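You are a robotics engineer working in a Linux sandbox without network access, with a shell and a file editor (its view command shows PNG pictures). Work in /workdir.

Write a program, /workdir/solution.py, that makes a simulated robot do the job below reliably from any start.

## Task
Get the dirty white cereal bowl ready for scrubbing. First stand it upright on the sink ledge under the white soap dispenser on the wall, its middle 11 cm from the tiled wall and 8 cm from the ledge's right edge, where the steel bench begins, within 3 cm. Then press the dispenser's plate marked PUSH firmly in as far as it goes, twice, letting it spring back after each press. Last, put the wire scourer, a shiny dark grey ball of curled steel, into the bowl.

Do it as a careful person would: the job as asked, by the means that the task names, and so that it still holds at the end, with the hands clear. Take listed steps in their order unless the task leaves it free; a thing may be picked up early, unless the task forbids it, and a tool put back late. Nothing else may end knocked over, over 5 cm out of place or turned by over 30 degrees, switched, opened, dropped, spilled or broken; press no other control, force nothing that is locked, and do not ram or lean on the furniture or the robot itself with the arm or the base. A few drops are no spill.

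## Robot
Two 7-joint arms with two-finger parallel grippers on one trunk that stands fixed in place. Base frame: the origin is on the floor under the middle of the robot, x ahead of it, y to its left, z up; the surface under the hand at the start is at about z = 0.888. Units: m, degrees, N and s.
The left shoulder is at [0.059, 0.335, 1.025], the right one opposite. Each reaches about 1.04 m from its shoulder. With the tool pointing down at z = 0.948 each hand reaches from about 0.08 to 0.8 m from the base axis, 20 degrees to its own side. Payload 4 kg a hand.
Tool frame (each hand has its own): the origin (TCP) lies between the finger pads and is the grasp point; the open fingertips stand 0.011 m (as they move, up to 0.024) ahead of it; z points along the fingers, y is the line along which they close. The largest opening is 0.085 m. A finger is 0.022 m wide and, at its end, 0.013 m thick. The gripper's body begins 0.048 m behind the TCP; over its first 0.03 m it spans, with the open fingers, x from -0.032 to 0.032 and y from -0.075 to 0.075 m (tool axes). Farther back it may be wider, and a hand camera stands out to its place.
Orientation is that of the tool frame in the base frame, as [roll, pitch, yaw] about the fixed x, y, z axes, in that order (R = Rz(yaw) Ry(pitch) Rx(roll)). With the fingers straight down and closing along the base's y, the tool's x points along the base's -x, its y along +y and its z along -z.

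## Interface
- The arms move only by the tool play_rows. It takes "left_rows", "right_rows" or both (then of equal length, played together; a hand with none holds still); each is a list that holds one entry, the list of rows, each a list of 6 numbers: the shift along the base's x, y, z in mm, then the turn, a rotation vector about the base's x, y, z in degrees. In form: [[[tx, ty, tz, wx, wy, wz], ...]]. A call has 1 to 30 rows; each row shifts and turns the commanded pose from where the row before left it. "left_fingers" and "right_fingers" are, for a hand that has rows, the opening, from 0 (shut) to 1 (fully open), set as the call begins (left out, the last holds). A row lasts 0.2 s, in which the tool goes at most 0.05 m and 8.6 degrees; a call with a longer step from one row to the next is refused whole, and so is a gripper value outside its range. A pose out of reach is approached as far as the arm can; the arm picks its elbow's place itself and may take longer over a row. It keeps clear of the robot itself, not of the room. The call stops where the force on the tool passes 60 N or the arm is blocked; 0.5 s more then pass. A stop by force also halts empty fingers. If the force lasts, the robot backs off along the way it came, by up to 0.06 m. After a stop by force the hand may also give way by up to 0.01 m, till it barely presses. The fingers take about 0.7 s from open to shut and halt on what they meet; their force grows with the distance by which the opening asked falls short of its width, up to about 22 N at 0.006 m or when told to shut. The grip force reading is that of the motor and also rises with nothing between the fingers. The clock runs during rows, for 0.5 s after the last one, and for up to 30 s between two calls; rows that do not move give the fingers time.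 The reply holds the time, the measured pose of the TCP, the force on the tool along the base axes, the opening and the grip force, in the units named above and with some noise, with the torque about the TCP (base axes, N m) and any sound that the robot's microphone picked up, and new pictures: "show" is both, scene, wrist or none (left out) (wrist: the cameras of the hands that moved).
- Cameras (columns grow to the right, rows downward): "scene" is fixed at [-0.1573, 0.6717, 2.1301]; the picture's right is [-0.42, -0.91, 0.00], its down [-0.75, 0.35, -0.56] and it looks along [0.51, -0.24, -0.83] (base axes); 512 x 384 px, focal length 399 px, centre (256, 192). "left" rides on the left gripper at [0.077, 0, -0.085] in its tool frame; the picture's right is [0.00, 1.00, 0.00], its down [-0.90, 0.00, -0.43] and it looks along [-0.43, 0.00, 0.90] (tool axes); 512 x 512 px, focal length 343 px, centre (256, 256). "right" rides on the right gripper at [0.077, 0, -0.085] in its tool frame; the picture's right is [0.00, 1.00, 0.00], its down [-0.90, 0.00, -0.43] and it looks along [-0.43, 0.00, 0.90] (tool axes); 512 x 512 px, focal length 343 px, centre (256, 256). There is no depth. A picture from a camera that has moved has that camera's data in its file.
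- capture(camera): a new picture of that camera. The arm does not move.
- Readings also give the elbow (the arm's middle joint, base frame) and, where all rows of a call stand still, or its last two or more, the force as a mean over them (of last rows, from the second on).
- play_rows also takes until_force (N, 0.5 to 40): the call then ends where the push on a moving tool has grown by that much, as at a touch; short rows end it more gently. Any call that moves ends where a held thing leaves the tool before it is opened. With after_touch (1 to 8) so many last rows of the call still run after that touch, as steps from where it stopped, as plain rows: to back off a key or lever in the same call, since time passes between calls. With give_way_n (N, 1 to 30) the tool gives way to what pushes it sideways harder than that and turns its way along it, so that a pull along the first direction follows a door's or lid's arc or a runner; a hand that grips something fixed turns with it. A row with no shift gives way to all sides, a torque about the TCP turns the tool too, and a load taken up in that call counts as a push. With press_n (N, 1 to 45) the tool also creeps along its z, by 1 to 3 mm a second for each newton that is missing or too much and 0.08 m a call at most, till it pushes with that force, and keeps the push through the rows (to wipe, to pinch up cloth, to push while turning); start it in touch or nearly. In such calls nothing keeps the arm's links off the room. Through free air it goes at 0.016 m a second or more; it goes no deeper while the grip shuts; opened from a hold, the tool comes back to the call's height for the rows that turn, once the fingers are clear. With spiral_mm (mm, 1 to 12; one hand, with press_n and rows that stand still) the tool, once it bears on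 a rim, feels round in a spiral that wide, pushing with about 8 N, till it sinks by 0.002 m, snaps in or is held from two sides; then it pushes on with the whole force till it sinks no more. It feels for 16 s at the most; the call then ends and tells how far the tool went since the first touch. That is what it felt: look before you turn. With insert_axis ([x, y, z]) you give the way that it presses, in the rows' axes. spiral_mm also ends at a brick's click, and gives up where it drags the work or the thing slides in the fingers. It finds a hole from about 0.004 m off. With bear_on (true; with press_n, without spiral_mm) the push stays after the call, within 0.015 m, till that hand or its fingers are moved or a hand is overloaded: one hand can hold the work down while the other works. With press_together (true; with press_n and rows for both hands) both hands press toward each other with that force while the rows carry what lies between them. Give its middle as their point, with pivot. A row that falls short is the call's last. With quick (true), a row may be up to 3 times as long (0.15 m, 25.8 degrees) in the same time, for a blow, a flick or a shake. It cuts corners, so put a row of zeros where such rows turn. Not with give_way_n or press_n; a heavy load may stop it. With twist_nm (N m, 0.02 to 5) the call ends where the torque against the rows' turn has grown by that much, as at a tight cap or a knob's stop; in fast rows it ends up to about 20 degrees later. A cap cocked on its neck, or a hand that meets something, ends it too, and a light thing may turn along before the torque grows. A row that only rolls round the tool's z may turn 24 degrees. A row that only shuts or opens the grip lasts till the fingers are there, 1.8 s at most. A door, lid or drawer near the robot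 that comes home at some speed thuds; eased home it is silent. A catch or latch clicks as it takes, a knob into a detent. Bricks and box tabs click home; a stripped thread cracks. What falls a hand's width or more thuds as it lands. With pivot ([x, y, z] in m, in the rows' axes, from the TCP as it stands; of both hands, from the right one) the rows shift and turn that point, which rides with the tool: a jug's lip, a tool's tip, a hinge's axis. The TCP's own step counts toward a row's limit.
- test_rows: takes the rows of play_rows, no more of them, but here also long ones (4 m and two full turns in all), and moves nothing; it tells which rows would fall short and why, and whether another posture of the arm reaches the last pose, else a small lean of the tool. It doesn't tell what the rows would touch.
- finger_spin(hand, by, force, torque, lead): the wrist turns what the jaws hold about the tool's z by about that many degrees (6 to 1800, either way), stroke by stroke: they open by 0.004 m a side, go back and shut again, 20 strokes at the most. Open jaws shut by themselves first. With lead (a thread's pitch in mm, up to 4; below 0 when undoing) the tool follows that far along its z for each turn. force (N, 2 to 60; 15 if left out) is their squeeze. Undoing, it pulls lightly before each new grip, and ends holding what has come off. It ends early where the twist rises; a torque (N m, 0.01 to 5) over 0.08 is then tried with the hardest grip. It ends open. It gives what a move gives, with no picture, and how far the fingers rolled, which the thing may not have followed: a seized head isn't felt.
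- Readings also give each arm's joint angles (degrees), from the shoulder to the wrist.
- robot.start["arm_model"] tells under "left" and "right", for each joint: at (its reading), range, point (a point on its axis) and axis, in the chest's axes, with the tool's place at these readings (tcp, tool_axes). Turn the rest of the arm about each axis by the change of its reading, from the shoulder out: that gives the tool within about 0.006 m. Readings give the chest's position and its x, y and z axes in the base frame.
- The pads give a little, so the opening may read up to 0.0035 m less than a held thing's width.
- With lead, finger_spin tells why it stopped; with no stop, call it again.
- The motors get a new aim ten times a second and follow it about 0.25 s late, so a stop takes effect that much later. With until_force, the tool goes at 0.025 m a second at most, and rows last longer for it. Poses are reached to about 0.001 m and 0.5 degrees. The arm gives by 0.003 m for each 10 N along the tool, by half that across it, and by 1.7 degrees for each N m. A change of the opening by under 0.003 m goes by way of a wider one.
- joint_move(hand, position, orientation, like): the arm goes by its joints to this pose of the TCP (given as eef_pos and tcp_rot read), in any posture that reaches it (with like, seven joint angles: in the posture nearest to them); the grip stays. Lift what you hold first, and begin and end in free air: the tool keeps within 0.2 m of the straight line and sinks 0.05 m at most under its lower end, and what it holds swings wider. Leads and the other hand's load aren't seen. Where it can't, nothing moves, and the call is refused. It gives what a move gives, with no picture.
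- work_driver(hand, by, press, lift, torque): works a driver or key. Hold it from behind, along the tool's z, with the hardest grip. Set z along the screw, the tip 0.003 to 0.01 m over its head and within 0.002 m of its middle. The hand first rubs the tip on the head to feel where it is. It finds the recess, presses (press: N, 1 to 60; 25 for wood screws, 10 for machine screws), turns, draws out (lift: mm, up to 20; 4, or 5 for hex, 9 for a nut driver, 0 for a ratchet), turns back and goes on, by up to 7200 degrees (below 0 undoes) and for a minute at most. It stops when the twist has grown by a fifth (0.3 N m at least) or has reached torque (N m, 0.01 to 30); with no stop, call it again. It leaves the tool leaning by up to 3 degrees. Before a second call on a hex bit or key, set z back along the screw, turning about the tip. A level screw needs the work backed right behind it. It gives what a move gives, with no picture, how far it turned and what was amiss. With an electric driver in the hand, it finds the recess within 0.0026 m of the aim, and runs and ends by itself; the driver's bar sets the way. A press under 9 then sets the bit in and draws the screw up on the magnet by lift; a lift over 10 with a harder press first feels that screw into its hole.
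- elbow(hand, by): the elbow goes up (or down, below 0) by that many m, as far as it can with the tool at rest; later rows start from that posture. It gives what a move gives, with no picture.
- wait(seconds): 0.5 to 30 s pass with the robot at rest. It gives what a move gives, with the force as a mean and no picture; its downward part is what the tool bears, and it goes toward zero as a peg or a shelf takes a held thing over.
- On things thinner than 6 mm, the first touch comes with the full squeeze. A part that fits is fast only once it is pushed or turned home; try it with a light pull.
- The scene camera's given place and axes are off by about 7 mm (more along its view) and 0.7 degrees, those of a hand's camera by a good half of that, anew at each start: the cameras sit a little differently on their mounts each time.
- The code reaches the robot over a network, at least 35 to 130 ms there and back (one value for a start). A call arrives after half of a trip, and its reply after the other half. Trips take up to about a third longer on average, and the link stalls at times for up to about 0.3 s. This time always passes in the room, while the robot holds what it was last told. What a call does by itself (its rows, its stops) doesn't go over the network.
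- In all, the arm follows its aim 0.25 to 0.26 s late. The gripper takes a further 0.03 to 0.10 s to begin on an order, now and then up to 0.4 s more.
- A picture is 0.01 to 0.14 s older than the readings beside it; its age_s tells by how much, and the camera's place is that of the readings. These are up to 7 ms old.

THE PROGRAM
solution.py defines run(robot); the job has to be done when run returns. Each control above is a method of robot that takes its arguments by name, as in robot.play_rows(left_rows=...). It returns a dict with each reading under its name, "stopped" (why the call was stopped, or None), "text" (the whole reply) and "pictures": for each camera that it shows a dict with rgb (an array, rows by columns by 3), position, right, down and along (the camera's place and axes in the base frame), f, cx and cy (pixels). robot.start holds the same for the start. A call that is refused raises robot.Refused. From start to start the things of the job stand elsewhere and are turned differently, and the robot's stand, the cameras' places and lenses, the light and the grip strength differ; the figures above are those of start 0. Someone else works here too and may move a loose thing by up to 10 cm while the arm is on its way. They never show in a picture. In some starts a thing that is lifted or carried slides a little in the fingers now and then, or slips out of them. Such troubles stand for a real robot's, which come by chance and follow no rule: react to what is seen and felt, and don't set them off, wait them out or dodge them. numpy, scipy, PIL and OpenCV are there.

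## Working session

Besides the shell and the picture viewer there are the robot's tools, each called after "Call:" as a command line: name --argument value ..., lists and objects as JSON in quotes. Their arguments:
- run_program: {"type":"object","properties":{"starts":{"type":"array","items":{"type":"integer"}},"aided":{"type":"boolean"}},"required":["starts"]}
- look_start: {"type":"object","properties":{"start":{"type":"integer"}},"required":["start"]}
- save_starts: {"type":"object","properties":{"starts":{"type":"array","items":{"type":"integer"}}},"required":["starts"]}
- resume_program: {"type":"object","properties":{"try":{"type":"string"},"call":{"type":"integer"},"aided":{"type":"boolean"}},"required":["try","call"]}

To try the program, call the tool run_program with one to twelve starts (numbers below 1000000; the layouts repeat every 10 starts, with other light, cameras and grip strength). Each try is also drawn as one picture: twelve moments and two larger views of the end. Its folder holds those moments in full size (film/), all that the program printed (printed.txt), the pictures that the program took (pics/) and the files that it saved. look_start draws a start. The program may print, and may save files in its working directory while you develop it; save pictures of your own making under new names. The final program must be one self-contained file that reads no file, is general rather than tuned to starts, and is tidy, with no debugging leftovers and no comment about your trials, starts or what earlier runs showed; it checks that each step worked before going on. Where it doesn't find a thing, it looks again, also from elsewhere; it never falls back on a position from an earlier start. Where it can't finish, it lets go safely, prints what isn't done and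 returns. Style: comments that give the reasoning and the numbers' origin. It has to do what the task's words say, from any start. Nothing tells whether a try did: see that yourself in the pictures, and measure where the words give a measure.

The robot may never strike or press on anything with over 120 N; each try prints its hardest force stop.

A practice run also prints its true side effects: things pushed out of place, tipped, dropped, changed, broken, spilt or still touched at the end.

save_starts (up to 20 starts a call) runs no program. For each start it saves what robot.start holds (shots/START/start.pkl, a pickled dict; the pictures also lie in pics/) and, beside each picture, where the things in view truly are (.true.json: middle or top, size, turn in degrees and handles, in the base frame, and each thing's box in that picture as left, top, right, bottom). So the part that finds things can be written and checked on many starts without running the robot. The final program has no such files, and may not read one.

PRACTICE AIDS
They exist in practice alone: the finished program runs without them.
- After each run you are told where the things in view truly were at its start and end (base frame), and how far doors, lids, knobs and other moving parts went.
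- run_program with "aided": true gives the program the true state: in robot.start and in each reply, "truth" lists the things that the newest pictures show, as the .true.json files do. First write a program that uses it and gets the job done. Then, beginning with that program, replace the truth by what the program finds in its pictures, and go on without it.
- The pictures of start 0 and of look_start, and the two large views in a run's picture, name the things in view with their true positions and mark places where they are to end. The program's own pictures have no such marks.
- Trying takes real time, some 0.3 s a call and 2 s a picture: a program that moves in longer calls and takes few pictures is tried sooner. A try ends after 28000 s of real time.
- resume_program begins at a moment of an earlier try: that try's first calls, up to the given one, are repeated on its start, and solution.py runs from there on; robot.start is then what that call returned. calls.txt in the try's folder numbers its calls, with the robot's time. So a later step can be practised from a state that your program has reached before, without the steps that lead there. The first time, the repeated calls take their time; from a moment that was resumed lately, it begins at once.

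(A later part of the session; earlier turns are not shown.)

Call:
run_program --starts '[0,10,1,11,3,13,4,14,2,12,5,15]' --aided true

```text
start 0: the program ran to its end; ended at 30 s after 10 calls; force stops 0; side effects: wire scourer is still touched; picture: runs/005_start0/film.png
truly, at the start (base frame, m): cereal bowl middle [0.38, 0.395, 0.914], turned -90.0 degrees; sink ledge top [0.54, 0.395, 0.88], turned -90.0 degrees; dish soap dispenser push pad middle [0.802, 0.36, 1.172], slid to -0.0 (shut 0.0, open 0.012); wire scourer middle [0.77, 1.032, 0.905]; dish brush middle [0.528, -0.33, 0.908], turned 86.0 degrees; teaspoon middle [0.48, -0.435, 0.895], turned -88.0 degrees; ramekin middle [0.595, -0.1, 0.935], turned -90.0 degrees; sponge middle [0.69, -0.25, 0.904]; spoon middle [0.48, 0.02, 0.897], turned -86.0 degrees; dinner plate middle [0.71, -0.48, 0.9], turned -90.0 degrees; top drawer middle [0.354, -0.542, 0.732], slid to 0.0 (shut 0.0, open 0.42)
truly, at the end (base frame, m): cereal bowl middle [0.38, 0.395, 0.914], turned -90.0 degrees; sink ledge top [0.54, 0.395, 0.88], turned -90.0 degrees; dish soap dispenser push pad middle [0.802, 0.36, 1.172], slid to -0.0 (shut 0.0, open 0.012); wire scourer middle [0.512, 0.794, 0.988]; tap lever middle [0.75, 0.688, 0.979], turned to 0.0 degrees (shut 0.0, open 38.0); dish brush middle [0.528, -0.33, 0.908], turned 86.0 degrees; teaspoon middle [0.48, -0.435, 0.895], turned -88.0 degrees; tap spout middle [0.729, 0.77, 1.199], turned to 0.0 degrees (shut -55.0, open 55.0); tap heat knob middle [0.808, 0.714, 0.946], turned to -0.0 degrees (shut 0.0, open 60.0); cream cleaner bottle middle [0.811, 0.904, 1.028], turned -18.0 degrees; spray bottle middle [0.826, 0.628, 0.998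], turned -80.0 degrees; cream cleaner flip lid middle [0.799, 0.936, 1.166], turned to 150.0 degrees (shut 0.0, open 165.0); ramekin middle [0.595, -0.1, 0.935], turned -90.0 degrees; spray head middle [0.83, 0.607, 1.023], turned -80.0 degrees; scouring pad middle [0.812, 0.971, 0.894]; microfibre cloth middle [0.69, 1.102, 0.902]
truly, parts that move: dish soap dispenser push pad slides from 0 (shut) to 12 (open) mm: -0 at the start, -0 to -0 on the way, -0 at the end; top drawer slides from 0 (shut) to 420 (open) mm: 0 at the start, 0 to 0 on the way, 0 at the end; tap lever turns from 0 (shut) to 38 (open) degrees: 0 at the start, 0 to 0 on the way, 0 at the end; spray trigger turns from 0 (shut) to 20 (open) degrees: -0 at the start, -0 to -0 on the way, -0 at the end; tap spout turns from -55 (shut) to 55 (open) degrees: 0 at the start, 0 to 0 on the way, 0 at the end; tap heat knob turns from 0 (shut) to 60 (open) degrees: -0 at the start, -0 to -0 on the way, -0 at the end; cream cleaner flip lid turns from 0 (shut) to 165 (open) degrees: 150 at the start, 150 to 150 on the way, 150 at the end
VAR {}
in    bottle 0 scourer 0 | inhand [-12.  -2.  21.] 0.0851 0.1
close bottle 0 scourer 4 | inhand [-12.   2.  29.] 0.0393 1.3
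lift  bottle 0 scourer 39 | inhand [-14.   1.  29.] 0.039 1.1
shut  bottle 0 scourer 34 | inhand [-19.  -1.  32.] 0.009 20.8
away  bottle 0 scourer 361 | inhand [-20.  -2.  32.] 0.0086 19.5

start 10: the program ran to its end; ended at 27 s after 10 calls; force stops 0; side effects: wire scourer is still touched; picture: runs/005_start10/film.png
truly, at the start (base frame, m): cereal bowl middle [0.38, 0.395, 0.914], turned -90.0 degrees; sink ledge top [0.54, 0.395, 0.88], turned -90.0 degrees; dish soap dispenser push pad middle [0.802, 0.36, 1.172], slid to -0.0 (shut 0.0, open 0.012); wire scourer middle [0.77, 1.032, 0.905]; dish brush middle [0.528, -0.33, 0.908], turned 86.0 degrees; teaspoon middle [0.48, -0.435, 0.895], turned -88.0 degrees; ramekin middle [0.595, -0.1, 0.935], turned -90.0 degrees; sponge middle [0.69, -0.25, 0.904]; spoon middle [0.48, 0.02, 0.897], turned -86.0 degrees; dinner plate middle [0.71, -0.48, 0.9], turned -90.0 degrees; top drawer middle [0.354, -0.542, 0.732], slid to 0.0 (shut 0.0, open 0.42)
truly, at the end (base frame, m): cereal bowl middle [0.38, 0.395, 0.914], turned -90.0 degrees; sink ledge top [0.54, 0.395, 0.88], turned -90.0 degrees; dish soap dispenser push pad middle [0.802, 0.36, 1.172], slid to -0.0 (shut 0.0, open 0.012); wire scourer middle [0.519, 0.798, 0.994]; tap lever middle [0.75, 0.688, 0.979], turned to 0.0 degrees (shut 0.0, open 38.0); dish brush middle [0.528, -0.33, 0.908], turned 86.0 degrees; teaspoon middle [0.48, -0.435, 0.895], turned -88.0 degrees; tap spout middle [0.729, 0.77, 1.199], turned to 0.0 degrees (shut -55.0, open 55.0); tap heat knob middle [0.808, 0.714, 0.946], turned to -0.0 degrees (shut 0.0, open 60.0); cream cleaner bottle middle [0.811, 0.904, 1.028], turned -18.0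 degrees; spray bottle middle [0.826, 0.628, 0.998], turned -80.0 degrees; cream cleaner flip lid middle [0.799, 0.936, 1.166], turned to 150.0 degrees (shut 0.0, open 165.0); ramekin middle [0.595, -0.1, 0.935], turned -90.0 degrees; spray head middle [0.83, 0.607, 1.023], turned -80.0 degrees; scouring pad middle [0.811, 0.972, 0.894]; microfibre cloth middle [0.689, 1.102, 0.902]
truly, parts that move: dish soap dispenser push pad slides from 0 (shut) to 12 (open) mm: -0 at the start, -0 to -0 on the way, -0 at the end; top drawer slides from 0 (shut) to 420 (open) mm: 0 at the start, 0 to 0 on the way, 0 at the end; tap lever turns from 0 (shut) to 38 (open) degrees: 0 at the start, 0 to 0 on the way, 0 at the end; spray trigger turns from 0 (shut) to 20 (open) degrees: -0 at the start, -0 to -0 on the way, -0 at the end; tap spout turns from -55 (shut) to 55 (open) degrees: 0 at the start, 0 to 0 on the way, 0 at the end; tap heat knob turns from 0 (shut) to 60 (open) degrees: -0 at the start, -0 to -0 on the way, -0 at the end; cream cleaner flip lid turns from 0 (shut) to 165 (open) degrees: 150 at the start, 150 to 150 on the way, 150 at the end
VAR {'short': 0.02}
in    bottle 0 scourer 0 | inhand [-10.  -1.  25.] 0.0851 0.0
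close bottle 0 scourer 2 | inhand [-8.  1. 33.] 0.0358 2.3
lift  bottle 0 scourer 42 | inhand [-8.  1. 34.] 0.0356 1.4
shut  bottle 0 scourer 38 | inhand [-12.  -2.  35.] 0.0087 25.3
away  bottle 0 scourer 355 | inhand [-12.  -2.  36.] 0.0085 25.1

start 1: the program ran to its end; ended at 27 s after 10 calls; force stops 0; side effects: none; picture: runs/005_start1/film.png
truly, at the start (base frame, m): cereal bowl middle [0.348, 0.353, 0.914], turned -178.0 degrees; sink ledge top [0.54, 0.345, 0.88], turned -90.0 degrees; dish soap dispenser push pad middle [0.802, 0.31, 1.172], slid to -0.0 (shut 0.0, open 0.012); wire scourer middle [0.77, 0.982, 0.905]; dish brush middle [0.528, -0.38, 0.908], turned 86.0 degrees; teaspoon middle [0.48, -0.485, 0.895], turned -88.0 degrees; ramekin middle [0.595, -0.15, 0.935], turned -90.0 degrees; spoon middle [0.48, -0.03, 0.897], turned -86.0 degrees; sponge middle [0.69, -0.3, 0.904]
truly, at the end (base frame, m): cereal bowl middle [0.348, 0.353, 0.914], turned -178.0 degrees; dish soap dispenser push pad middle [0.802, 0.31, 1.172], slid to -0.0 (shut 0.0, open 0.012); wire scourer middle [0.567, 0.664, 0.622]; cream cleaner bottle middle [0.811, 0.854, 1.028], turned -18.0 degrees; tap lever middle [0.75, 0.638, 0.979], turned to 0.0 degrees (shut 0.0, open 38.0); tap spout middle [0.729, 0.72, 1.199], turned to 0.0 degrees (shut -55.0, open 55.0); tap heat knob middle [0.808, 0.664, 0.946], turned to -0.0 degrees (shut 0.0, open 60.0); dish brush middle [0.528, -0.38, 0.908], turned 86.0 degrees; scouring pad middle [0.81, 0.923, 0.894]; cream cleaner flip lid middle [0.799, 0.886, 1.166], turned to 150.0 degrees (shut 0.0, open 165.0); microfibre cloth middle [0.69, 1.052, 0.902]; scouring pad middle [0.827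, 0.945, 0.919]; teaspoon middle [0.48, -0.485, 0.895], turned -88.0 degrees; spray bottle middle [0.826, 0.578, 0.998], turned -80.0 degrees; wad of empty wrappers middle [0.821, 1.027, 0.912]; ramekin middle [0.595, -0.15, 0.935], turned -90.0 degrees
truly, parts that move: dish soap dispenser push pad slides from 0 (shut) to 12 (open) mm: -0 at the start, -0 to -0 on the way, -0 at the end; tap lever turns from 0 (shut) to 38 (open) degrees: 0 at the start, 0 to 0 on the way, 0 at the end; spray trigger turns from 0 (shut) to 20 (open) degrees: -0 at the start, -0 to -0 on the way, -0 at the end; tap spout turns from -55 (shut) to 55 (open) degrees: 0 at the start, 0 to 0 on the way, 0 at the end; tap heat knob turns from 0 (shut) to 60 (open) degrees: -0 at the start, -0 to -0 on the way, -0 at the end; cream cleaner flip lid turns from 0 (shut) to 165 (open) degrees: 150 at the start, 150 to 150 on the way, 150 at the end
VAR {'roll': 0}
in    bottle 0 scourer 0 | inhand [-11.   1.  20.] 0.0849 0.0
close bottle 0 scourer 6 | inhand [-8.  1. 31.] 0.0372 1.3
lift  bottle 0 scourer 39 | inhand [-9.  1. 32.] 0.0372 1.8
shut  bottle 0 scourer 34 | inhand [-14.   2.  36.] 0.0074 29.2
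STOP stopped in row 8 (left hand): the held thing left the tool; the commanded pose i [1.0, 0.4, 2.6]
away  bottle 0 scourer 469 | inhand [-387.   80.   64.] 0.0002 0.5

start 11: the program ran to its end; ended at 30 s after 10 calls; force stops 0; side effects: none; picture: runs/005_start11/film.png
truly, at the start (base frame, m): cereal bowl middle [0.348, 0.353, 0.914], turned -178.0 degrees; sink ledge top [0.54, 0.345, 0.88], turned -90.0 degrees; dish soap dispenser push pad middle [0.802, 0.31, 1.172], slid to -0.0 (shut 0.0, open 0.012); wire scourer middle [0.77, 0.982, 0.905]; dish brush middle [0.528, -0.38, 0.908], turned 86.0 degrees; teaspoon middle [0.48, -0.485, 0.895], turned -88.0 degrees; ramekin middle [0.595, -0.15, 0.935], turned -90.0 degrees; spoon middle [0.48, -0.03, 0.897], turned -86.0 degrees; sponge middle [0.69, -0.3, 0.904]
truly, at the end (base frame, m): cereal bowl middle [0.348, 0.353, 0.914], turned -178.0 degrees; sink ledge top [0.54, 0.345, 0.88], turned -90.0 degrees; dish soap dispenser push pad middle [0.802, 0.31, 1.172], slid to -0.0 (shut 0.0, open 0.012); wire scourer middle [0.766, 0.978, 0.905]; tap lever middle [0.75, 0.638, 0.979], turned to 0.0 degrees (shut 0.0, open 38.0); dish brush middle [0.528, -0.38, 0.908], turned 86.0 degrees; tap spout middle [0.729, 0.72, 1.199], turned to 0.0 degrees (shut -55.0, open 55.0); teaspoon middle [0.48, -0.485, 0.895], turned -88.0 degrees; tap heat knob middle [0.808, 0.664, 0.946], turned to -0.0 degrees (shut 0.0, open 60.0); cream cleaner bottle middle [0.811, 0.854, 1.028], turned -18.0 degrees; ramekin middle [0.595, -0.15, 0.935], turned -90.0 degrees; spray bottle middle [0.826, 0.578, 0.998], turned -80.0 degrees; cream cleaner flip lid middle [0.799, 0.886,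 1.166], turned to 150.0 degrees (shut 0.0, open 165.0); spoon middle [0.48, -0.03, 0.897], turned -86.0 degrees; spray head middle [0.83, 0.557, 1.023], turned -80.0 degrees; scouring pad middle [0.812, 0.921, 0.894]
truly, parts that move: dish soap dispenser push pad slides from 0 (shut) to 12 (open) mm: -0 at the start, -0 to -0 on the way, -0 at the end; tap lever turns from 0 (shut) to 38 (open) degrees: 0 at the start, 0 to 0 on the way, 0 at the end; spray trigger turns from 0 (shut) to 20 (open) degrees: -0 at the start, -0 to -0 on the way, -0 at the end; tap spout turns from -55 (shut) to 55 (open) degrees: 0 at the start, 0 to 0 on the way, 0 at the end; tap heat knob turns from 0 (shut) to 60 (open) degrees: -0 at the start, -0 to -0 on the way, -0 at the end; cream cleaner flip lid turns from 0 (shut) to 165 (open) degrees: 150 at the start, 150 to 150 on the way, 150 at the end
VAR {'short': 0.024}
in    bottle 0 scourer 0 | inhand [-12.  -0.  32.] 0.0856 0.1
close bottle 0 scourer 4 | inhand [-10.   1.  41.] 0.0384 0.5
lift  bottle 0 scourer 6 | inhand [-33.  -5.  71.] 0.0379 0.0
shut  bottle 0 scourer 6 | inhand [-33.  -4.  71.] 0.0002 18.6
away  bottle 0 scourer 6 | inhand [ 63.  10. 377.] 0.0002 18.5

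start 3: the program ran to its end; ended at 28 s after 10 calls; force stops 0; side effects: wire scourer is still touched; picture: runs/005_start3/film.png
truly, at the start (base frame, m): cereal bowl middle [0.356, 0.345, 0.914], turned -90.0 degrees; sink ledge top [0.54, 0.345, 0.88], turned -90.0 degrees; dish soap dispenser push pad middle [0.802, 0.31, 1.172], slid to -0.0 (shut 0.0, open 0.012); wire scourer middle [0.77, 0.982, 0.905]; dish brush middle [0.528, -0.38, 0.908], turned 86.0 degrees; teaspoon middle [0.48, -0.485, 0.895], turned -88.0 degrees; ramekin middle [0.595, -0.15, 0.935], turned -90.0 degrees; spoon middle [0.48, -0.03, 0.897], turned -86.0 degrees; sponge middle [0.69, -0.3, 0.904]
truly, at the end (base frame, m): cereal bowl middle [0.356, 0.345, 0.914], turned -90.0 degrees; sink ledge top [0.54, 0.345, 0.88], turned -90.0 degrees; dish soap dispenser push pad middle [0.802, 0.31, 1.172], slid to -0.0 (shut 0.0, open 0.012); wire scourer middle [0.513, 0.745, 0.992]; tap lever middle [0.75, 0.638, 0.979], turned to 0.0 degrees (shut 0.0, open 38.0); dish brush middle [0.528, -0.38, 0.908], turned 86.0 degrees; tap spout middle [0.729, 0.72, 1.199], turned to 0.0 degrees (shut -55.0, open 55.0); teaspoon middle [0.48, -0.485, 0.895], turned -88.0 degrees; tap heat knob middle [0.808, 0.664, 0.946], turned to -0.0 degrees (shut 0.0, open 60.0); cream cleaner bottle middle [0.811, 0.854, 1.028], turned -18.0 degrees; ramekin middle [0.595, -0.15, 0.935], turned -90.0 degrees; spray bottle middle [0.826, 0.578, 0.998], turned -80.0 degrees; cream cleaner flip lid middle [0.799, 0.886, 1.166], turned to 150.0 degrees (shut 0.0, open 165.0); spoon middle [0.48, -0.03, 0.897], turned -86.0 degrees; spray head middle [0.83, 0.557, 1.023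], turned -80.0 degrees; scouring pad middle [0.812, 0.921, 0.894]
truly, parts that move: dish soap dispenser push pad slides from 0 (shut) to 12 (open) mm: -0 at the start, -0 to -0 on the way, -0 at the end; tap lever turns from 0 (shut) to 38 (open) degrees: 0 at the start, 0 to 0 on the way, 0 at the end; spray trigger turns from 0 (shut) to 20 (open) degrees: -0 at the start, -0 to -0 on the way, -0 at the end; tap spout turns from -55 (shut) to 55 (open) degrees: 0 at the start, 0 to 0 on the way, 0 at the end; tap heat knob turns from 0 (shut) to 60 (open) degrees: -0 at the start, -0 to -0 on the way, -0 at the end; cream cleaner flip lid turns from 0 (shut) to 165 (open) degrees: 150 at the start, 150 to 150 on the way, 150 at the end
VAR {'head': 34, 'dip': 24}
in    bottle 0 scourer 0 | inhand [-11.  -3.  22.] 0.0853 0.1
close bottle 0 scourer 5 | inhand [-10.   2.  30.] 0.0382 2.2
lift  bottle 0 scourer 39 | inhand [-12.   1.  30.] 0.0382 1.2
shut  bottle 0 scourer 37 | inhand [-16.  -1.  31.] 0.0086 29.9
away  bottle 0 scourer 360 | inhand [-15.  -1.  32.] 0.0084 29.2

start 13: the program ran to its end; ended at 29 s after 10 calls; force stops 0; side effects: wire scourer is still touched; picture: runs/005_start13/film.png
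truly, at the start (base frame, m): cereal bowl middle [0.356, 0.345, 0.914], turned -90.0 degrees; sink ledge top [0.54, 0.345, 0.88], turned -90.0 degrees; dish soap dispenser push pad middle [0.802, 0.31, 1.172], slid to -0.0 (shut 0.0, open 0.012); wire scourer middle [0.77, 0.982, 0.905]; dish brush middle [0.528, -0.38, 0.908], turned 86.0 degrees; teaspoon middle [0.48, -0.485, 0.895], turned -88.0 degrees; ramekin middle [0.595, -0.15, 0.935], turned -90.0 degrees; spoon middle [0.48, -0.03, 0.897], turned -86.0 degrees; sponge middle [0.69, -0.3, 0.904]
truly, at the end (base frame, m): cereal bowl middle [0.356, 0.345, 0.914], turned -90.0 degrees; sink ledge top [0.54, 0.345, 0.88], turned -90.0 degrees; dish soap dispenser push pad middle [0.802, 0.31, 1.172], slid to -0.0 (shut 0.0, open 0.012); wire scourer middle [0.514, 0.743, 0.994]; tap lever middle [0.75, 0.638, 0.979], turned to 0.0 degrees (shut 0.0, open 38.0); dish brush middle [0.528, -0.38, 0.908], turned 86.0 degrees; tap spout middle [0.729, 0.72, 1.199], turned to 0.0 degrees (shut -55.0, open 55.0); teaspoon middle [0.48, -0.485, 0.895], turned -88.0 degrees; tap heat knob middle [0.808, 0.664, 0.946], turned to -0.0 degrees (shut 0.0, open 60.0); cream cleaner bottle middle [0.811, 0.854, 1.028], turned -18.0 degrees; ramekin middle [0.595, -0.15, 0.935], turned -90.0 degrees; spray bottle middle [0.826, 0.578, 0.998], turned -80.0 degrees; cream cleaner flip lid middle [0.799, 0.886, 1.166], turned to 150.0 degrees (shut 0.0, open 165.0); spoon middle [0.48, -0.03, 0.897], turned -86.0 degrees; spray head middle [0.83, 0.557, 1.023], turned -80.0 degrees; microfibre cloth middle [0.689, 1.048, 0.9]
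truly, parts that move: dish soap dispenser push pad slides from 0 (shut) to 12 (open) mm: -0 at the start, -0 to -0 on the way, -0 at the end; tap lever turns from 0 (shut) to 38 (open) degrees: 0 at the start, 0 to 0 on the way, 0 at the end; spray trigger turns from 0 (shut) to 20 (open) degrees: -0 at the start, -0 to -0 on the way, -0 at the end; tap spout turns from -55 (shut) to 55 (open) degrees: 0 at the start, 0 to 0 on the way, 0 at the end; tap heat knob turns from 0 (shut) to 60 (open) degrees: -0 at the start, -0 to -0 on the way, -0 at the end; cream cleaner flip lid turns from 0 (shut) to 165 (open) degrees: 150 at the start, 150 to 150 on the way, 150 at the end
VAR {'short': 0.012}
in    bottle 0 scourer 0 | inhand [-10.  -2.  17.] 0.0855 0.0
close bottle 0 scourer 6 | inhand [-10.   1.  26.] 0.0391 2.1
lift  bottle 0 scourer 38 | inhand [-13.   1.  27.] 0.0387 1.5
shut  bottle 0 scourer 33 | inhand [-16.  -0.  30.] 0.0098 23.9
away  bottle 0 scourer 361 | inhand [-16.   0.  30.] 0.0096 23.7

start 4: the program ran to its end; ended at 28 s after 10 calls; force stops 0; side effects: wire scourer is still touched; picture: runs/005_start4/film.png
truly, at the start (base frame, m): cereal bowl middle [0.371, 0.345, 0.914], turned -90.0 degrees; sink ledge top [0.54, 0.345, 0.88], turned -90.0 degrees; dish soap dispenser push pad middle [0.802, 0.31, 1.172], slid to -0.0 (shut 0.0, open 0.012); wire scourer middle [0.77, 0.982, 0.905]; dish brush middle [0.528, -0.38, 0.908], turned 86.0 degrees; teaspoon middle [0.48, -0.485, 0.895], turned -88.0 degrees; ramekin middle [0.595, -0.15, 0.935], turned -90.0 degrees; spoon middle [0.48, -0.03, 0.897], turned -86.0 degrees; sponge middle [0.69, -0.3, 0.904]
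truly, at the end (base frame, m): cereal bowl middle [0.371, 0.345, 0.914], turned -90.0 degrees; dish soap dispenser push pad middle [0.802, 0.31, 1.172], slid to -0.0 (shut 0.0, open 0.012); wire scourer middle [0.515, 0.742, 0.981]; tap lever middle [0.75, 0.638, 0.979], turned to 0.0 degrees (shut 0.0, open 38.0); dish brush middle [0.528, -0.38, 0.908], turned 86.0 degrees; tap spout middle [0.729, 0.72, 1.199], turned to 0.0 degrees (shut -55.0, open 55.0); teaspoon middle [0.48, -0.485, 0.895], turned -88.0 degrees; tap heat knob middle [0.808, 0.664, 0.946], turned to -0.0 degrees (shut 0.0, open 60.0); cream cleaner bottle middle [0.811, 0.854, 1.028], turned -18.0 degrees; ramekin middle [0.595, -0.15, 0.935], turned -90.0 degrees; spray bottle middle [0.826, 0.578, 0.998], turned -80.0 degrees; cream cleaner flip lid middle [0.799, 0.886, 1.166], turned to 150.0 degrees (shut 0.0, open 165.0); spoon middle [0.48, -0.03, 0.897], turned -86.0 degrees; spray head middle [0.83, 0.557, 1.023], turned -80.0 degrees; scouring pad middle [0.814, 0.919, 0.894]; sponge middle [0.69, -0.3, 0.904]
truly, parts that move: dish soap dispenser push pad slides from 0 (shut) to 12 (open) mm: -0 at the start, -0 to -0 on the way, -0 at the end; tap lever turns from 0 (shut) to 38 (open) degrees: 0 at the start, 0 to 0 on the way, 0 at the end; spray trigger turns from 0 (shut) to 20 (open) degrees: -0 at the start, -0 to -0 on the way, -0 at the end; tap spout turns from -55 (shut) to 55 (open) degrees: 0 at the start, 0 to 0 on the way, 0 at the end; tap heat knob turns from 0 (shut) to 60 (open) degrees: -0 at the start, -0 to -0 on the way, -0 at the end; cream cleaner flip lid turns from 0 (shut) to 165 (open) degrees: 150 at the start, 150 to 150 on the way, 150 at the end
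VAR {'dz': 0.018}
in    bottle 0 scourer 0 | inhand [-14.  -4.  24.] 0.0853 0.1
close bottle 0 scourer 6 | inhand [-14.   1.  31.] 0.0388 1.4
lift  bottle 0 scourer 43 | inhand [-19.   1.  29.] 0.0388 1.0
shut  bottle 0 scourer 36 | inhand [-27.   2.  35.] 0.0052 18.4
away  bottle 0 scourer 358 | inhand [-26.   4.  36.] 0.0048 17.8

start 14: the program ran to its end; ended at 28 s after 10 calls; force stops 0; side effects: none; picture: runs/005_start14/film.png
truly, at the start (base frame, m): cereal bowl middle [0.371, 0.345, 0.914], turned -90.0 degrees; sink ledge top [0.54, 0.345, 0.88], turned -90.0 degrees; dish soap dispenser push pad middle [0.802, 0.31, 1.172], slid to -0.0 (shut 0.0, open 0.012); wire scourer middle [0.77, 0.982, 0.905]; dish brush middle [0.528, -0.38, 0.908], turned 86.0 degrees; teaspoon middle [0.48, -0.485, 0.895], turned -88.0 degrees; ramekin middle [0.595, -0.15, 0.935], turned -90.0 degrees; spoon middle [0.48, -0.03, 0.897], turned -86.0 degrees; sponge middle [0.69, -0.3, 0.904]
truly, at the end (base frame, m): cereal bowl middle [0.371, 0.345, 0.914], turned -90.0 degrees; sink ledge top [0.54, 0.345, 0.88], turned -90.0 degrees; dish soap dispenser push pad middle [0.802, 0.31, 1.172], slid to -0.0 (shut 0.0, open 0.012); wire scourer middle [0.704, 0.702, 0.626]; tap lever middle [0.75, 0.638, 0.979], turned to 0.0 degrees (shut 0.0, open 38.0); dish brush middle [0.528, -0.38, 0.908], turned 86.0 degrees; tap spout middle [0.729, 0.72, 1.199], turned to 0.0 degrees (shut -55.0, open 55.0); teaspoon middle [0.48, -0.485, 0.895], turned -88.0 degrees; tap heat knob middle [0.808, 0.664, 0.946], turned to -0.0 degrees (shut 0.0, open 60.0); cream cleaner bottle middle [0.811, 0.854, 1.028], turned -18.0 degrees; ramekin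 middle [0.595, -0.15, 0.935], turned -90.0 degrees; spray bottle middle [0.826, 0.578, 0.998], turned -80.0 degrees; cream cleaner flip lid middle [0.799, 0.886, 1.166], turned to 150.0 degrees (shut 0.0, open 165.0); spoon middle [0.48, -0.03, 0.897], turned -86.0 degrees; spray head middle [0.83, 0.557, 1.023], turned -80.0 degrees; scouring pad middle [0.815, 0.919, 0.894]
truly, parts that move: dish soap dispenser push pad slides from 0 (shut) to 12 (open) mm: -0 at the start, -0 to -0 on the way, -0 at the end; tap lever turns from 0 (shut) to 38 (open) degrees: 0 at the start, 0 to 0 on the way, 0 at the end; spray trigger turns from 0 (shut) to 20 (open) degrees: -0 at the start, -0 to -0 on the way, -0 at the end; tap spout turns from -55 (shut) to 55 (open) degrees: 0 at the start, 0 to 0 on the way, 0 at the end; tap heat knob turns from 0 (shut) to 60 (open) degrees: -0 at the start, -0 to -0 on the way, -0 at the end; cream cleaner flip lid turns from 0 (shut) to 165 (open) degrees: 150 at the start, 150 to 150 on the way, 150 at the end
VAR {'roll': -22}
in    bottle 0 scourer 0 | inhand [-11.  -5.  22.] 0.085 0.1
close bottle 0 scourer 8 | inhand [-11.   2.  33.] 0.0377 1.7
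STOP stopped in row 6 (left hand): the held thing left the tool; the commanded pose i [-0.7, -0.4, 0.3]
lift  bottle 0 scourer 298 | inhand [-301. -129.   52.] 0.038 0.1
shut  bottle 0 scourer 401 | inhand [-419.   16.  -18.] 0.0002 18.4
away  bottle 0 scourer 401 | inhand [-296.  166.  290.] 0.0002 17.7

start 2: the program ran to its end; ended at 29 s after 10 calls; force stops 0; side effects: wire scourer is still touched; picture: runs/005_start2/film.png
truly, at the start (base frame, m): cereal bowl middle [0.355, 0.273, 0.914], turned 179.0 degrees; sink ledge top [0.59, 0.295, 0.88], turned -90.0 degrees; dish soap dispenser push pad middle [0.852, 0.26, 1.172], slid to -0.0 (shut 0.0, open 0.012); wire scourer middle [0.82, 0.932, 0.905]; dish brush middle [0.578, -0.43, 0.908], turned 86.0 degrees; teaspoon middle [0.53, -0.535, 0.895], turned -88.0 degrees; spoon middle [0.53, -0.08, 0.897], turned -86.0 degrees; ramekin middle [0.645, -0.2, 0.935], turned -90.0 degrees; sponge middle [0.74, -0.35, 0.904]
truly, at the end (base frame, m): cereal bowl middle [0.355, 0.273, 0.914], turned 179.0 degrees; sink ledge top [0.59, 0.295, 0.88], turned -90.0 degrees; dish soap dispenser push pad middle [0.852, 0.26, 1.172], slid to -0.0 (shut 0.0, open 0.012); wire scourer middle [0.567, 0.696, 0.99]; tap lever middle [0.8, 0.588, 0.979], turned to 0.0 degrees (shut 0.0, open 38.0); tap spout middle [0.779, 0.67, 1.199], turned to 0.0 degrees (shut -55.0, open 55.0); dish brush middle [0.578, -0.43, 0.908], turned 86.0 degrees; cream cleaner bottle middle [0.861, 0.804, 1.028], turned -18.0 degrees; teaspoon middle [0.53, -0.535, 0.895], turned -88.0 degrees; spoon middle [0.53, -0.08, 0.897], turned -86.0 degrees; spray bottle middle [0.876, 0.528, 0.998], turned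 -80.0 degrees; ramekin middle [0.645, -0.2, 0.935], turned -90.0 degrees; cream cleaner flip lid middle [0.849, 0.836, 1.166], turned to 150.0 degrees (shut 0.0, open 165.0); spray head middle [0.88, 0.507, 1.023], turned -80.0 degrees; scouring pad middle [0.863, 0.87, 0.894]; microfibre cloth middle [0.74, 1.002, 0.902]
truly, parts that move: dish soap dispenser push pad slides from 0 (shut) to 12 (open) mm: -0 at the start, -0 to -0 on the way, -0 at the end; tap lever turns from 0 (shut) to 38 (open) degrees: 0 at the start, 0 to 0 on the way, 0 at the end; spray trigger turns from 0 (shut) to 20 (open) degrees: -0 at the start, -0 to -0 on the way, -0 at the end; tap spout turns from -55 (shut) to 55 (open) degrees: 0 at the start, 0 to 0 on the way, 0 at the end; tap heat knob turns from 0 (shut) to 60 (open) degrees: -0 at the start, -0 to -0 on the way, -0 at the end; cream cleaner flip lid turns from 0 (shut) to 165 (open) degrees: 150 at the start, 150 to 150 on the way, 150 at the end
VAR {'op': 0.9}
in    bottle 0 scourer 0 | inhand [-9. -4. 21.] 0.0762 0.0
close bottle 0 scourer 7 | inhand [-10.   2.  30.] 0.0392 1.2
lift  bottle 0 scourer 40 | inhand [-14.   1.  30.] 0.0384 1.2
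shut  bottle 0 scourer 36 | inhand [-16.  -0.  34.] 0.0077 28.9
away  bottle 0 scourer 356 | inhand [-17.  -0.  34.] 0.0077 28.1

start 12: the program did not end by itself; ended at 18 s after 7 calls; force stops 0; side effects: the physics blew up; tall cupboard is still touched; picture: runs/005_start12/film.png
truly, at the start (base frame, m): cereal bowl middle [0.355, 0.273, 0.914], turned 179.0 degrees; sink ledge top [0.59, 0.295, 0.88], turned -90.0 degrees; dish soap dispenser push pad middle [0.852, 0.26, 1.172], slid to -0.0 (shut 0.0, open 0.012); wire scourer middle [0.82, 0.932, 0.905]; dish brush middle [0.578, -0.43, 0.908], turned 86.0 degrees; teaspoon middle [0.53, -0.535, 0.895], turned -88.0 degrees; spoon middle [0.53, -0.08, 0.897], turned -86.0 degrees; ramekin middle [0.645, -0.2, 0.935], turned -90.0 degrees; sponge middle [0.74, -0.35, 0.904]
truly, parts that move: dish soap dispenser push pad slides from 0 (shut) to 12 (open) mm: -0 at the start, -0 to -0 on the way, -0 at the end; tap lever turns from 0 (shut) to 38 (open) degrees: 0 at the start, 0 to 0 on the way, 0 at the end; spray trigger turns from 0 (shut) to 20 (open) degrees: -0 at the start, -0 to -0 on the way, -0 at the end; tap spout turns from -55 (shut) to 55 (open) degrees: 0 at the start, 0 to 0 on the way, 0 at the end; tap heat knob turns from 0 (shut) to 60 (open) degrees: -0 at the start, -0 to -0 on the way, -0 at the end; cream cleaner flip lid turns from 0 (shut) to 165 (open) degrees: 150 at the start, 150 to 150 on the way, 150 at the end
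VAR {'sq': 0.3}
in    bottle 0 scourer 0 | inhand [-7. -2. 22.] 0.0853 0.0
STOP stopped in row 1: the simulation cannot go on; the commanded pose is now the mea [-481.2, -946.1, 381.5]
close cream cleaner bottle? scourer 9 | inhand [-276.  216. -786.] 0.0468 31.5

start 5: the program ran to its end; ended at 29 s after 10 calls; force stops 0; side effects: wire scourer is still touched; picture: runs/005_start5/film.png
truly, at the start (base frame, m): cereal bowl middle [0.4, 0.345, 0.914], turned -90.0 degrees; sink ledge top [0.59, 0.345, 0.88], turned -90.0 degrees; dish soap dispenser push pad middle [0.852, 0.31, 1.172], slid to -0.0 (shut 0.0, open 0.012); wire scourer middle [0.82, 0.982, 0.905]; dish brush middle [0.578, -0.38, 0.908], turned 86.0 degrees; teaspoon middle [0.53, -0.485, 0.895], turned -88.0 degrees; ramekin middle [0.645, -0.15, 0.935], turned -90.0 degrees; spoon middle [0.53, -0.03, 0.897], turned -86.0 degrees; sponge middle [0.74, -0.3, 0.904]
truly, at the end (base frame, m): cereal bowl middle [0.4, 0.345, 0.914], turned -90.0 degrees; sink ledge top [0.59, 0.345, 0.88], turned -90.0 degrees; dish soap dispenser push pad middle [0.852, 0.31, 1.172], slid to -0.0 (shut 0.0, open 0.012); wire scourer middle [0.565, 0.746, 0.988]; tap lever middle [0.8, 0.638, 0.979], turned to 0.0 degrees (shut 0.0, open 38.0); tap spout middle [0.779, 0.72, 1.199], turned to 0.0 degrees (shut -55.0, open 55.0); dish brush middle [0.578, -0.38, 0.908], turned 86.0 degrees; tap heat knob middle [0.858, 0.664, 0.946], turned to -0.0 degrees (shut 0.0, open 60.0); teaspoon middle [0.53, -0.485, 0.895], turned -88.0 degrees; cream cleaner bottle middle [0.863, 0.855, 1.028], turned -21.0 degrees; spray bottle middle [0.876, 0.578, 0.998], turned -80.0 degrees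; cream cleaner flip lid middle [0.853, 0.887, 1.166], turned to 150.0 degrees (shut 0.0, open 165.0); spray head middle [0.88, 0.557, 1.023], turned -80.0 degrees; ramekin middle [0.645, -0.15, 0.935], turned -90.0 degrees; scouring pad middle [0.863, 0.92, 0.894]; microfibre cloth middle [0.74, 1.052, 0.902]
truly, parts that move: dish soap dispenser push pad slides from 0 (shut) to 12 (open) mm: -0 at the start, -0 to -0 on the way, -0 at the end; tap lever turns from 0 (shut) to 38 (open) degrees: 0 at the start, 0 to 0 on the way, 0 at the end; spray trigger turns from 0 (shut) to 20 (open) degrees: -0 at the start, -0 to -0 on the way, -0 at the end; tap spout turns from -55 (shut) to 55 (open) degrees: 0 at the start, 0 to 0 on the way, 0 at the end; tap heat knob turns from 0 (shut) to 60 (open) degrees: -0 at the start, -0 to -0 on the way, -0 at the end; cream cleaner flip lid turns from 0 (shut) to 165 (open) degrees: 150 at the start, 150 to 150 on the way, 150 at the end
VAR {'head': 46}
in    bottle 2 scourer 2 | inhand [-10.  -2.  21.] 0.0854 0.0
close bottle 2 scourer 5 | inhand [-10.   1.  29.] 0.0386 1.9
lift  bottle 2 scourer 38 | inhand [-13.   2.  32.] 0.0384 1.6
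shut  bottle 2 scourer 36 | inhand [-16.   0.  34.] 0.0072 29.9
away  bottle 2 scourer 357 | inhand [-17.  -0.  34.] 0.0072 28.5

start 15: the program ran to its end; ended at 26 s after 10 calls; force stops 0; side effects: wire scourer is still touched; picture: runs/005_start15/film.png
truly, at the start (base frame, m): cereal bowl middle [0.4, 0.345, 0.914], turned -90.0 degrees; sink ledge top [0.59, 0.345, 0.88], turned -90.0 degrees; dish soap dispenser push pad middle [0.852, 0.31, 1.172], slid to -0.0 (shut 0.0, open 0.012); wire scourer middle [0.82, 0.982, 0.905]; dish brush middle [0.578, -0.38, 0.908], turned 86.0 degrees; teaspoon middle [0.53, -0.485, 0.895], turned -88.0 degrees; ramekin middle [0.645, -0.15, 0.935], turned -90.0 degrees; spoon middle [0.53, -0.03, 0.897], turned -86.0 degrees; sponge middle [0.74, -0.3, 0.904]
truly, at the end (base frame, m): cereal bowl middle [0.4, 0.345, 0.914], turned -90.0 degrees; sink ledge top [0.59, 0.345, 0.88], turned -90.0 degrees; dish soap dispenser push pad middle [0.852, 0.31, 1.172], slid to -0.0 (shut 0.0, open 0.012); wire scourer middle [0.564, 0.746, 1.0]; tap lever middle [0.8, 0.638, 0.979], turned to 0.0 degrees (shut 0.0, open 38.0); tap spout middle [0.779, 0.72, 1.199], turned to 0.0 degrees (shut -55.0, open 55.0); dish brush middle [0.578, -0.38, 0.908], turned 86.0 degrees; tap heat knob middle [0.858, 0.664, 0.946], turned to -0.0 degrees (shut 0.0, open 60.0); teaspoon middle [0.53, -0.485, 0.895], turned -88.0 degrees; cream cleaner bottle middle [0.861, 0.854, 1.028], turned -18.0 degrees; spray bottle middle [0.876, 0.578, 0.998], turned -80.0 degrees; cream cleaner flip lid middle [0.849, 0.886, 1.166], turned to 150.0 degrees (shut 0.0, open 165.0); spray head middle [0.88, 0.557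, 1.023], turned -80.0 degrees; microfibre cloth middle [0.742, 1.039, 0.898]; ramekin middle [0.645, -0.15, 0.935], turned -90.0 degrees; scouring pad middle [0.864, 0.921, 0.894]
truly, parts that move: dish soap dispenser push pad slides from 0 (shut) to 12 (open) mm: -0 at the start, -0 to -0 on the way, -0 at the end; tap lever turns from 0 (shut) to 38 (open) degrees: 0 at the start, 0 to 0 on the way, 0 at the end; spray trigger turns from 0 (shut) to 20 (open) degrees: -0 at the start, -0 to -0 on the way, -0 at the end; tap spout turns from -55 (shut) to 55 (open) degrees: 0 at the start, 0 to 0 on the way, 0 at the end; tap heat knob turns from 0 (shut) to 60 (open) degrees: -0 at the start, -0 to -0 on the way, -0 at the end; cream cleaner flip lid turns from 0 (shut) to 165 (open) degrees: 150 at the start, 150 to 150 on the way, 150 at the end
VAR {'dz': 0.005}
in    bottle 0 scourer 0 | inhand [-4. -1. 17.] 0.0853 0.4
close bottle 0 scourer 4 | inhand [-3.  0. 25.] 0.0388 2.3
lift  bottle 0 scourer 38 | inhand [-6.  0. 27.] 0.0388 2.0
shut  bottle 0 scourer 34 | inhand [-9. -0. 29.] 0.0088 41.6
away  bottle 0 scourer 361 | inhand [-9. -0. 29.] 0.0088 40.5
```

```bash
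cd /workdir
python3 -c "
import cv2,numpy as np,glob
rows=[]
for s in [12,14,15]:
    f=sorted(glob.glob(f'/workdir/runs/005_start{s}/pics/*left.png'))[3:7]
    ims=[cv2.resize(cv2.imread(x),(400,400),interpolation=cv2.INTER_AREA) for x in f]
    while len(ims)<4: ims.append(ims[0]*0)
    rows.append(np.hstack(ims))
cv2.imwrite('/workdir/tmp/m.png',np.vstack(rows))
"
```

```text
(no output)
```

View /workdir/tmp/m.png

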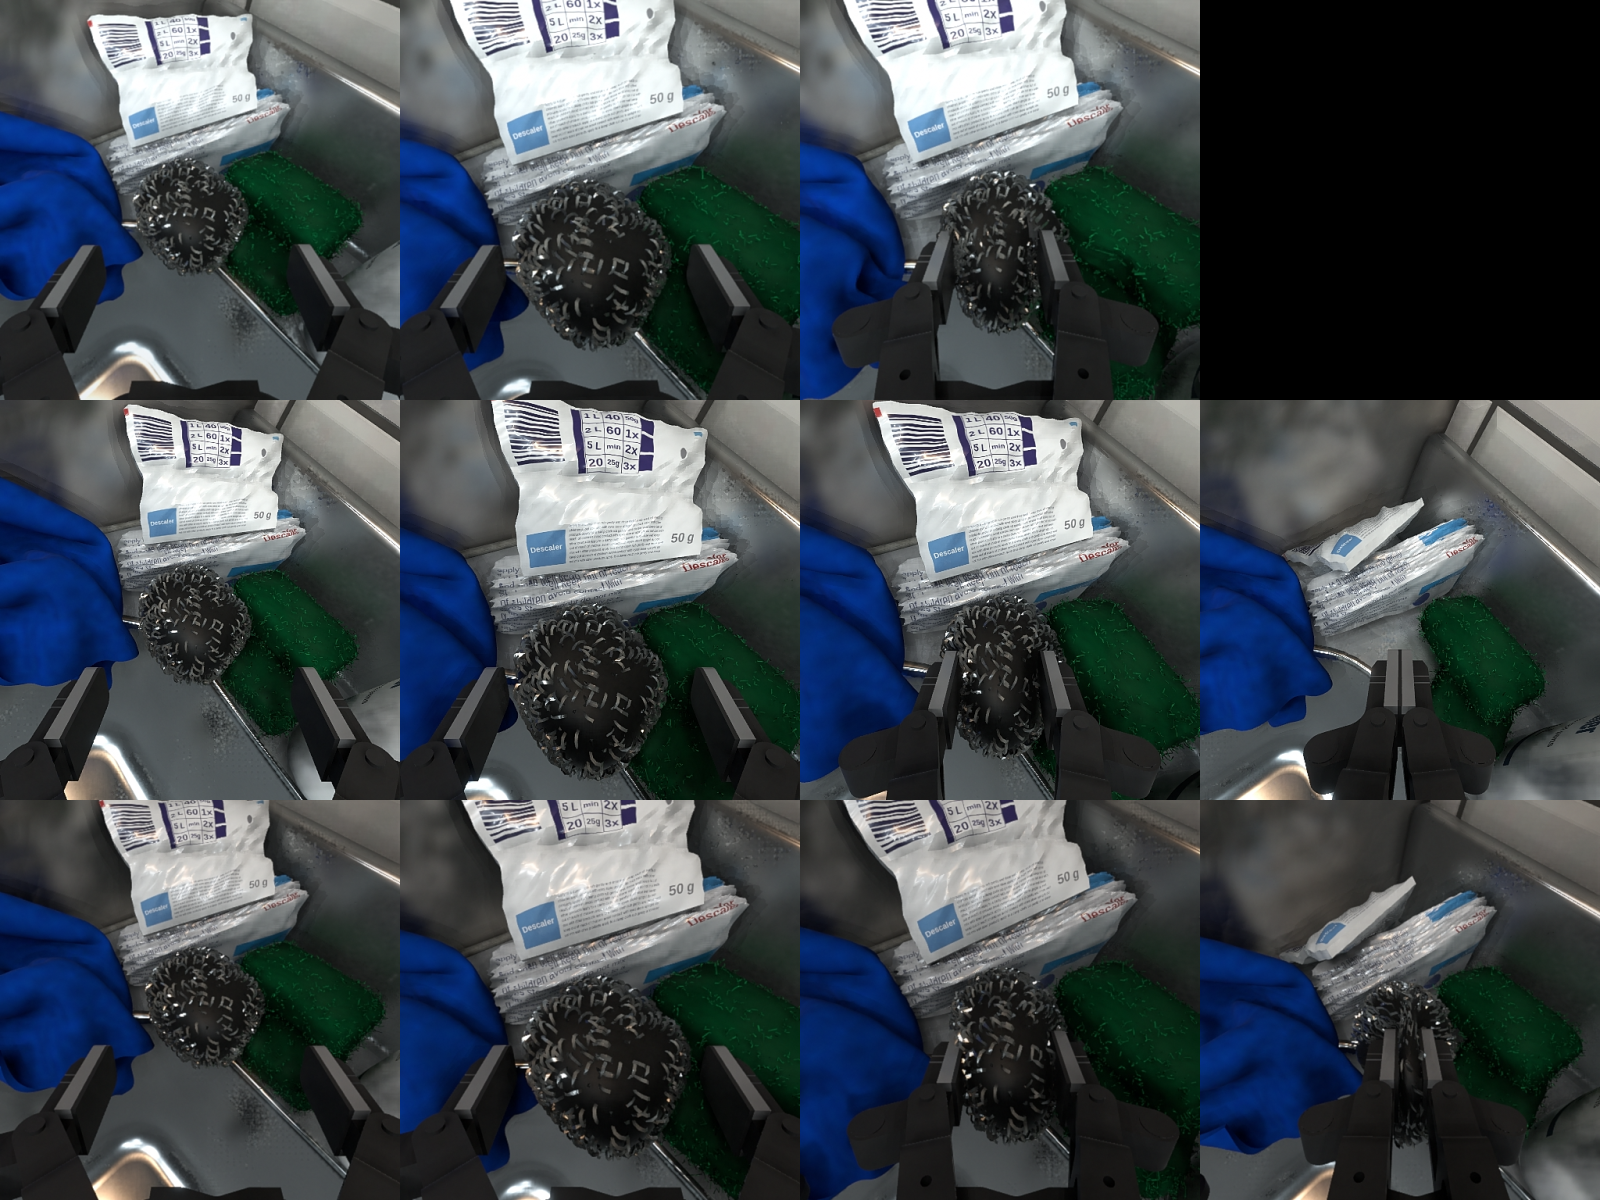

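```bash
cd /workdir; python3 -c "
import cv2,numpy as np,glob
ims=[]
for s,t in [(0,'base'),(10,'short20'),(1,'roll0'),(11,'short24'),(3,'head34'),(13,'short12'),(4,'dz18'),(14,'roll22'),(2,'op.9'),(5,'head46'),(15,'dz5')]:
    f=sorted(glob.glob(f'/workdir/runs/005_start{s}/pics/*left.png'))[-1]
    im=cv2.resize(cv2.imread(f),(340,340),interpolation=cv2.INTER_AREA); cv2.putText(im,t,(4,16),0,.6,(0,255,255),2); ims.append(im)
ims.append(ims[0]*0)
cv2.imwrite('/workdir/tmp/m.png',np.vstack([np.hstack(ims[i:i+4]) for i in (0,4,8)]))
"
```

```text
(no output)
```

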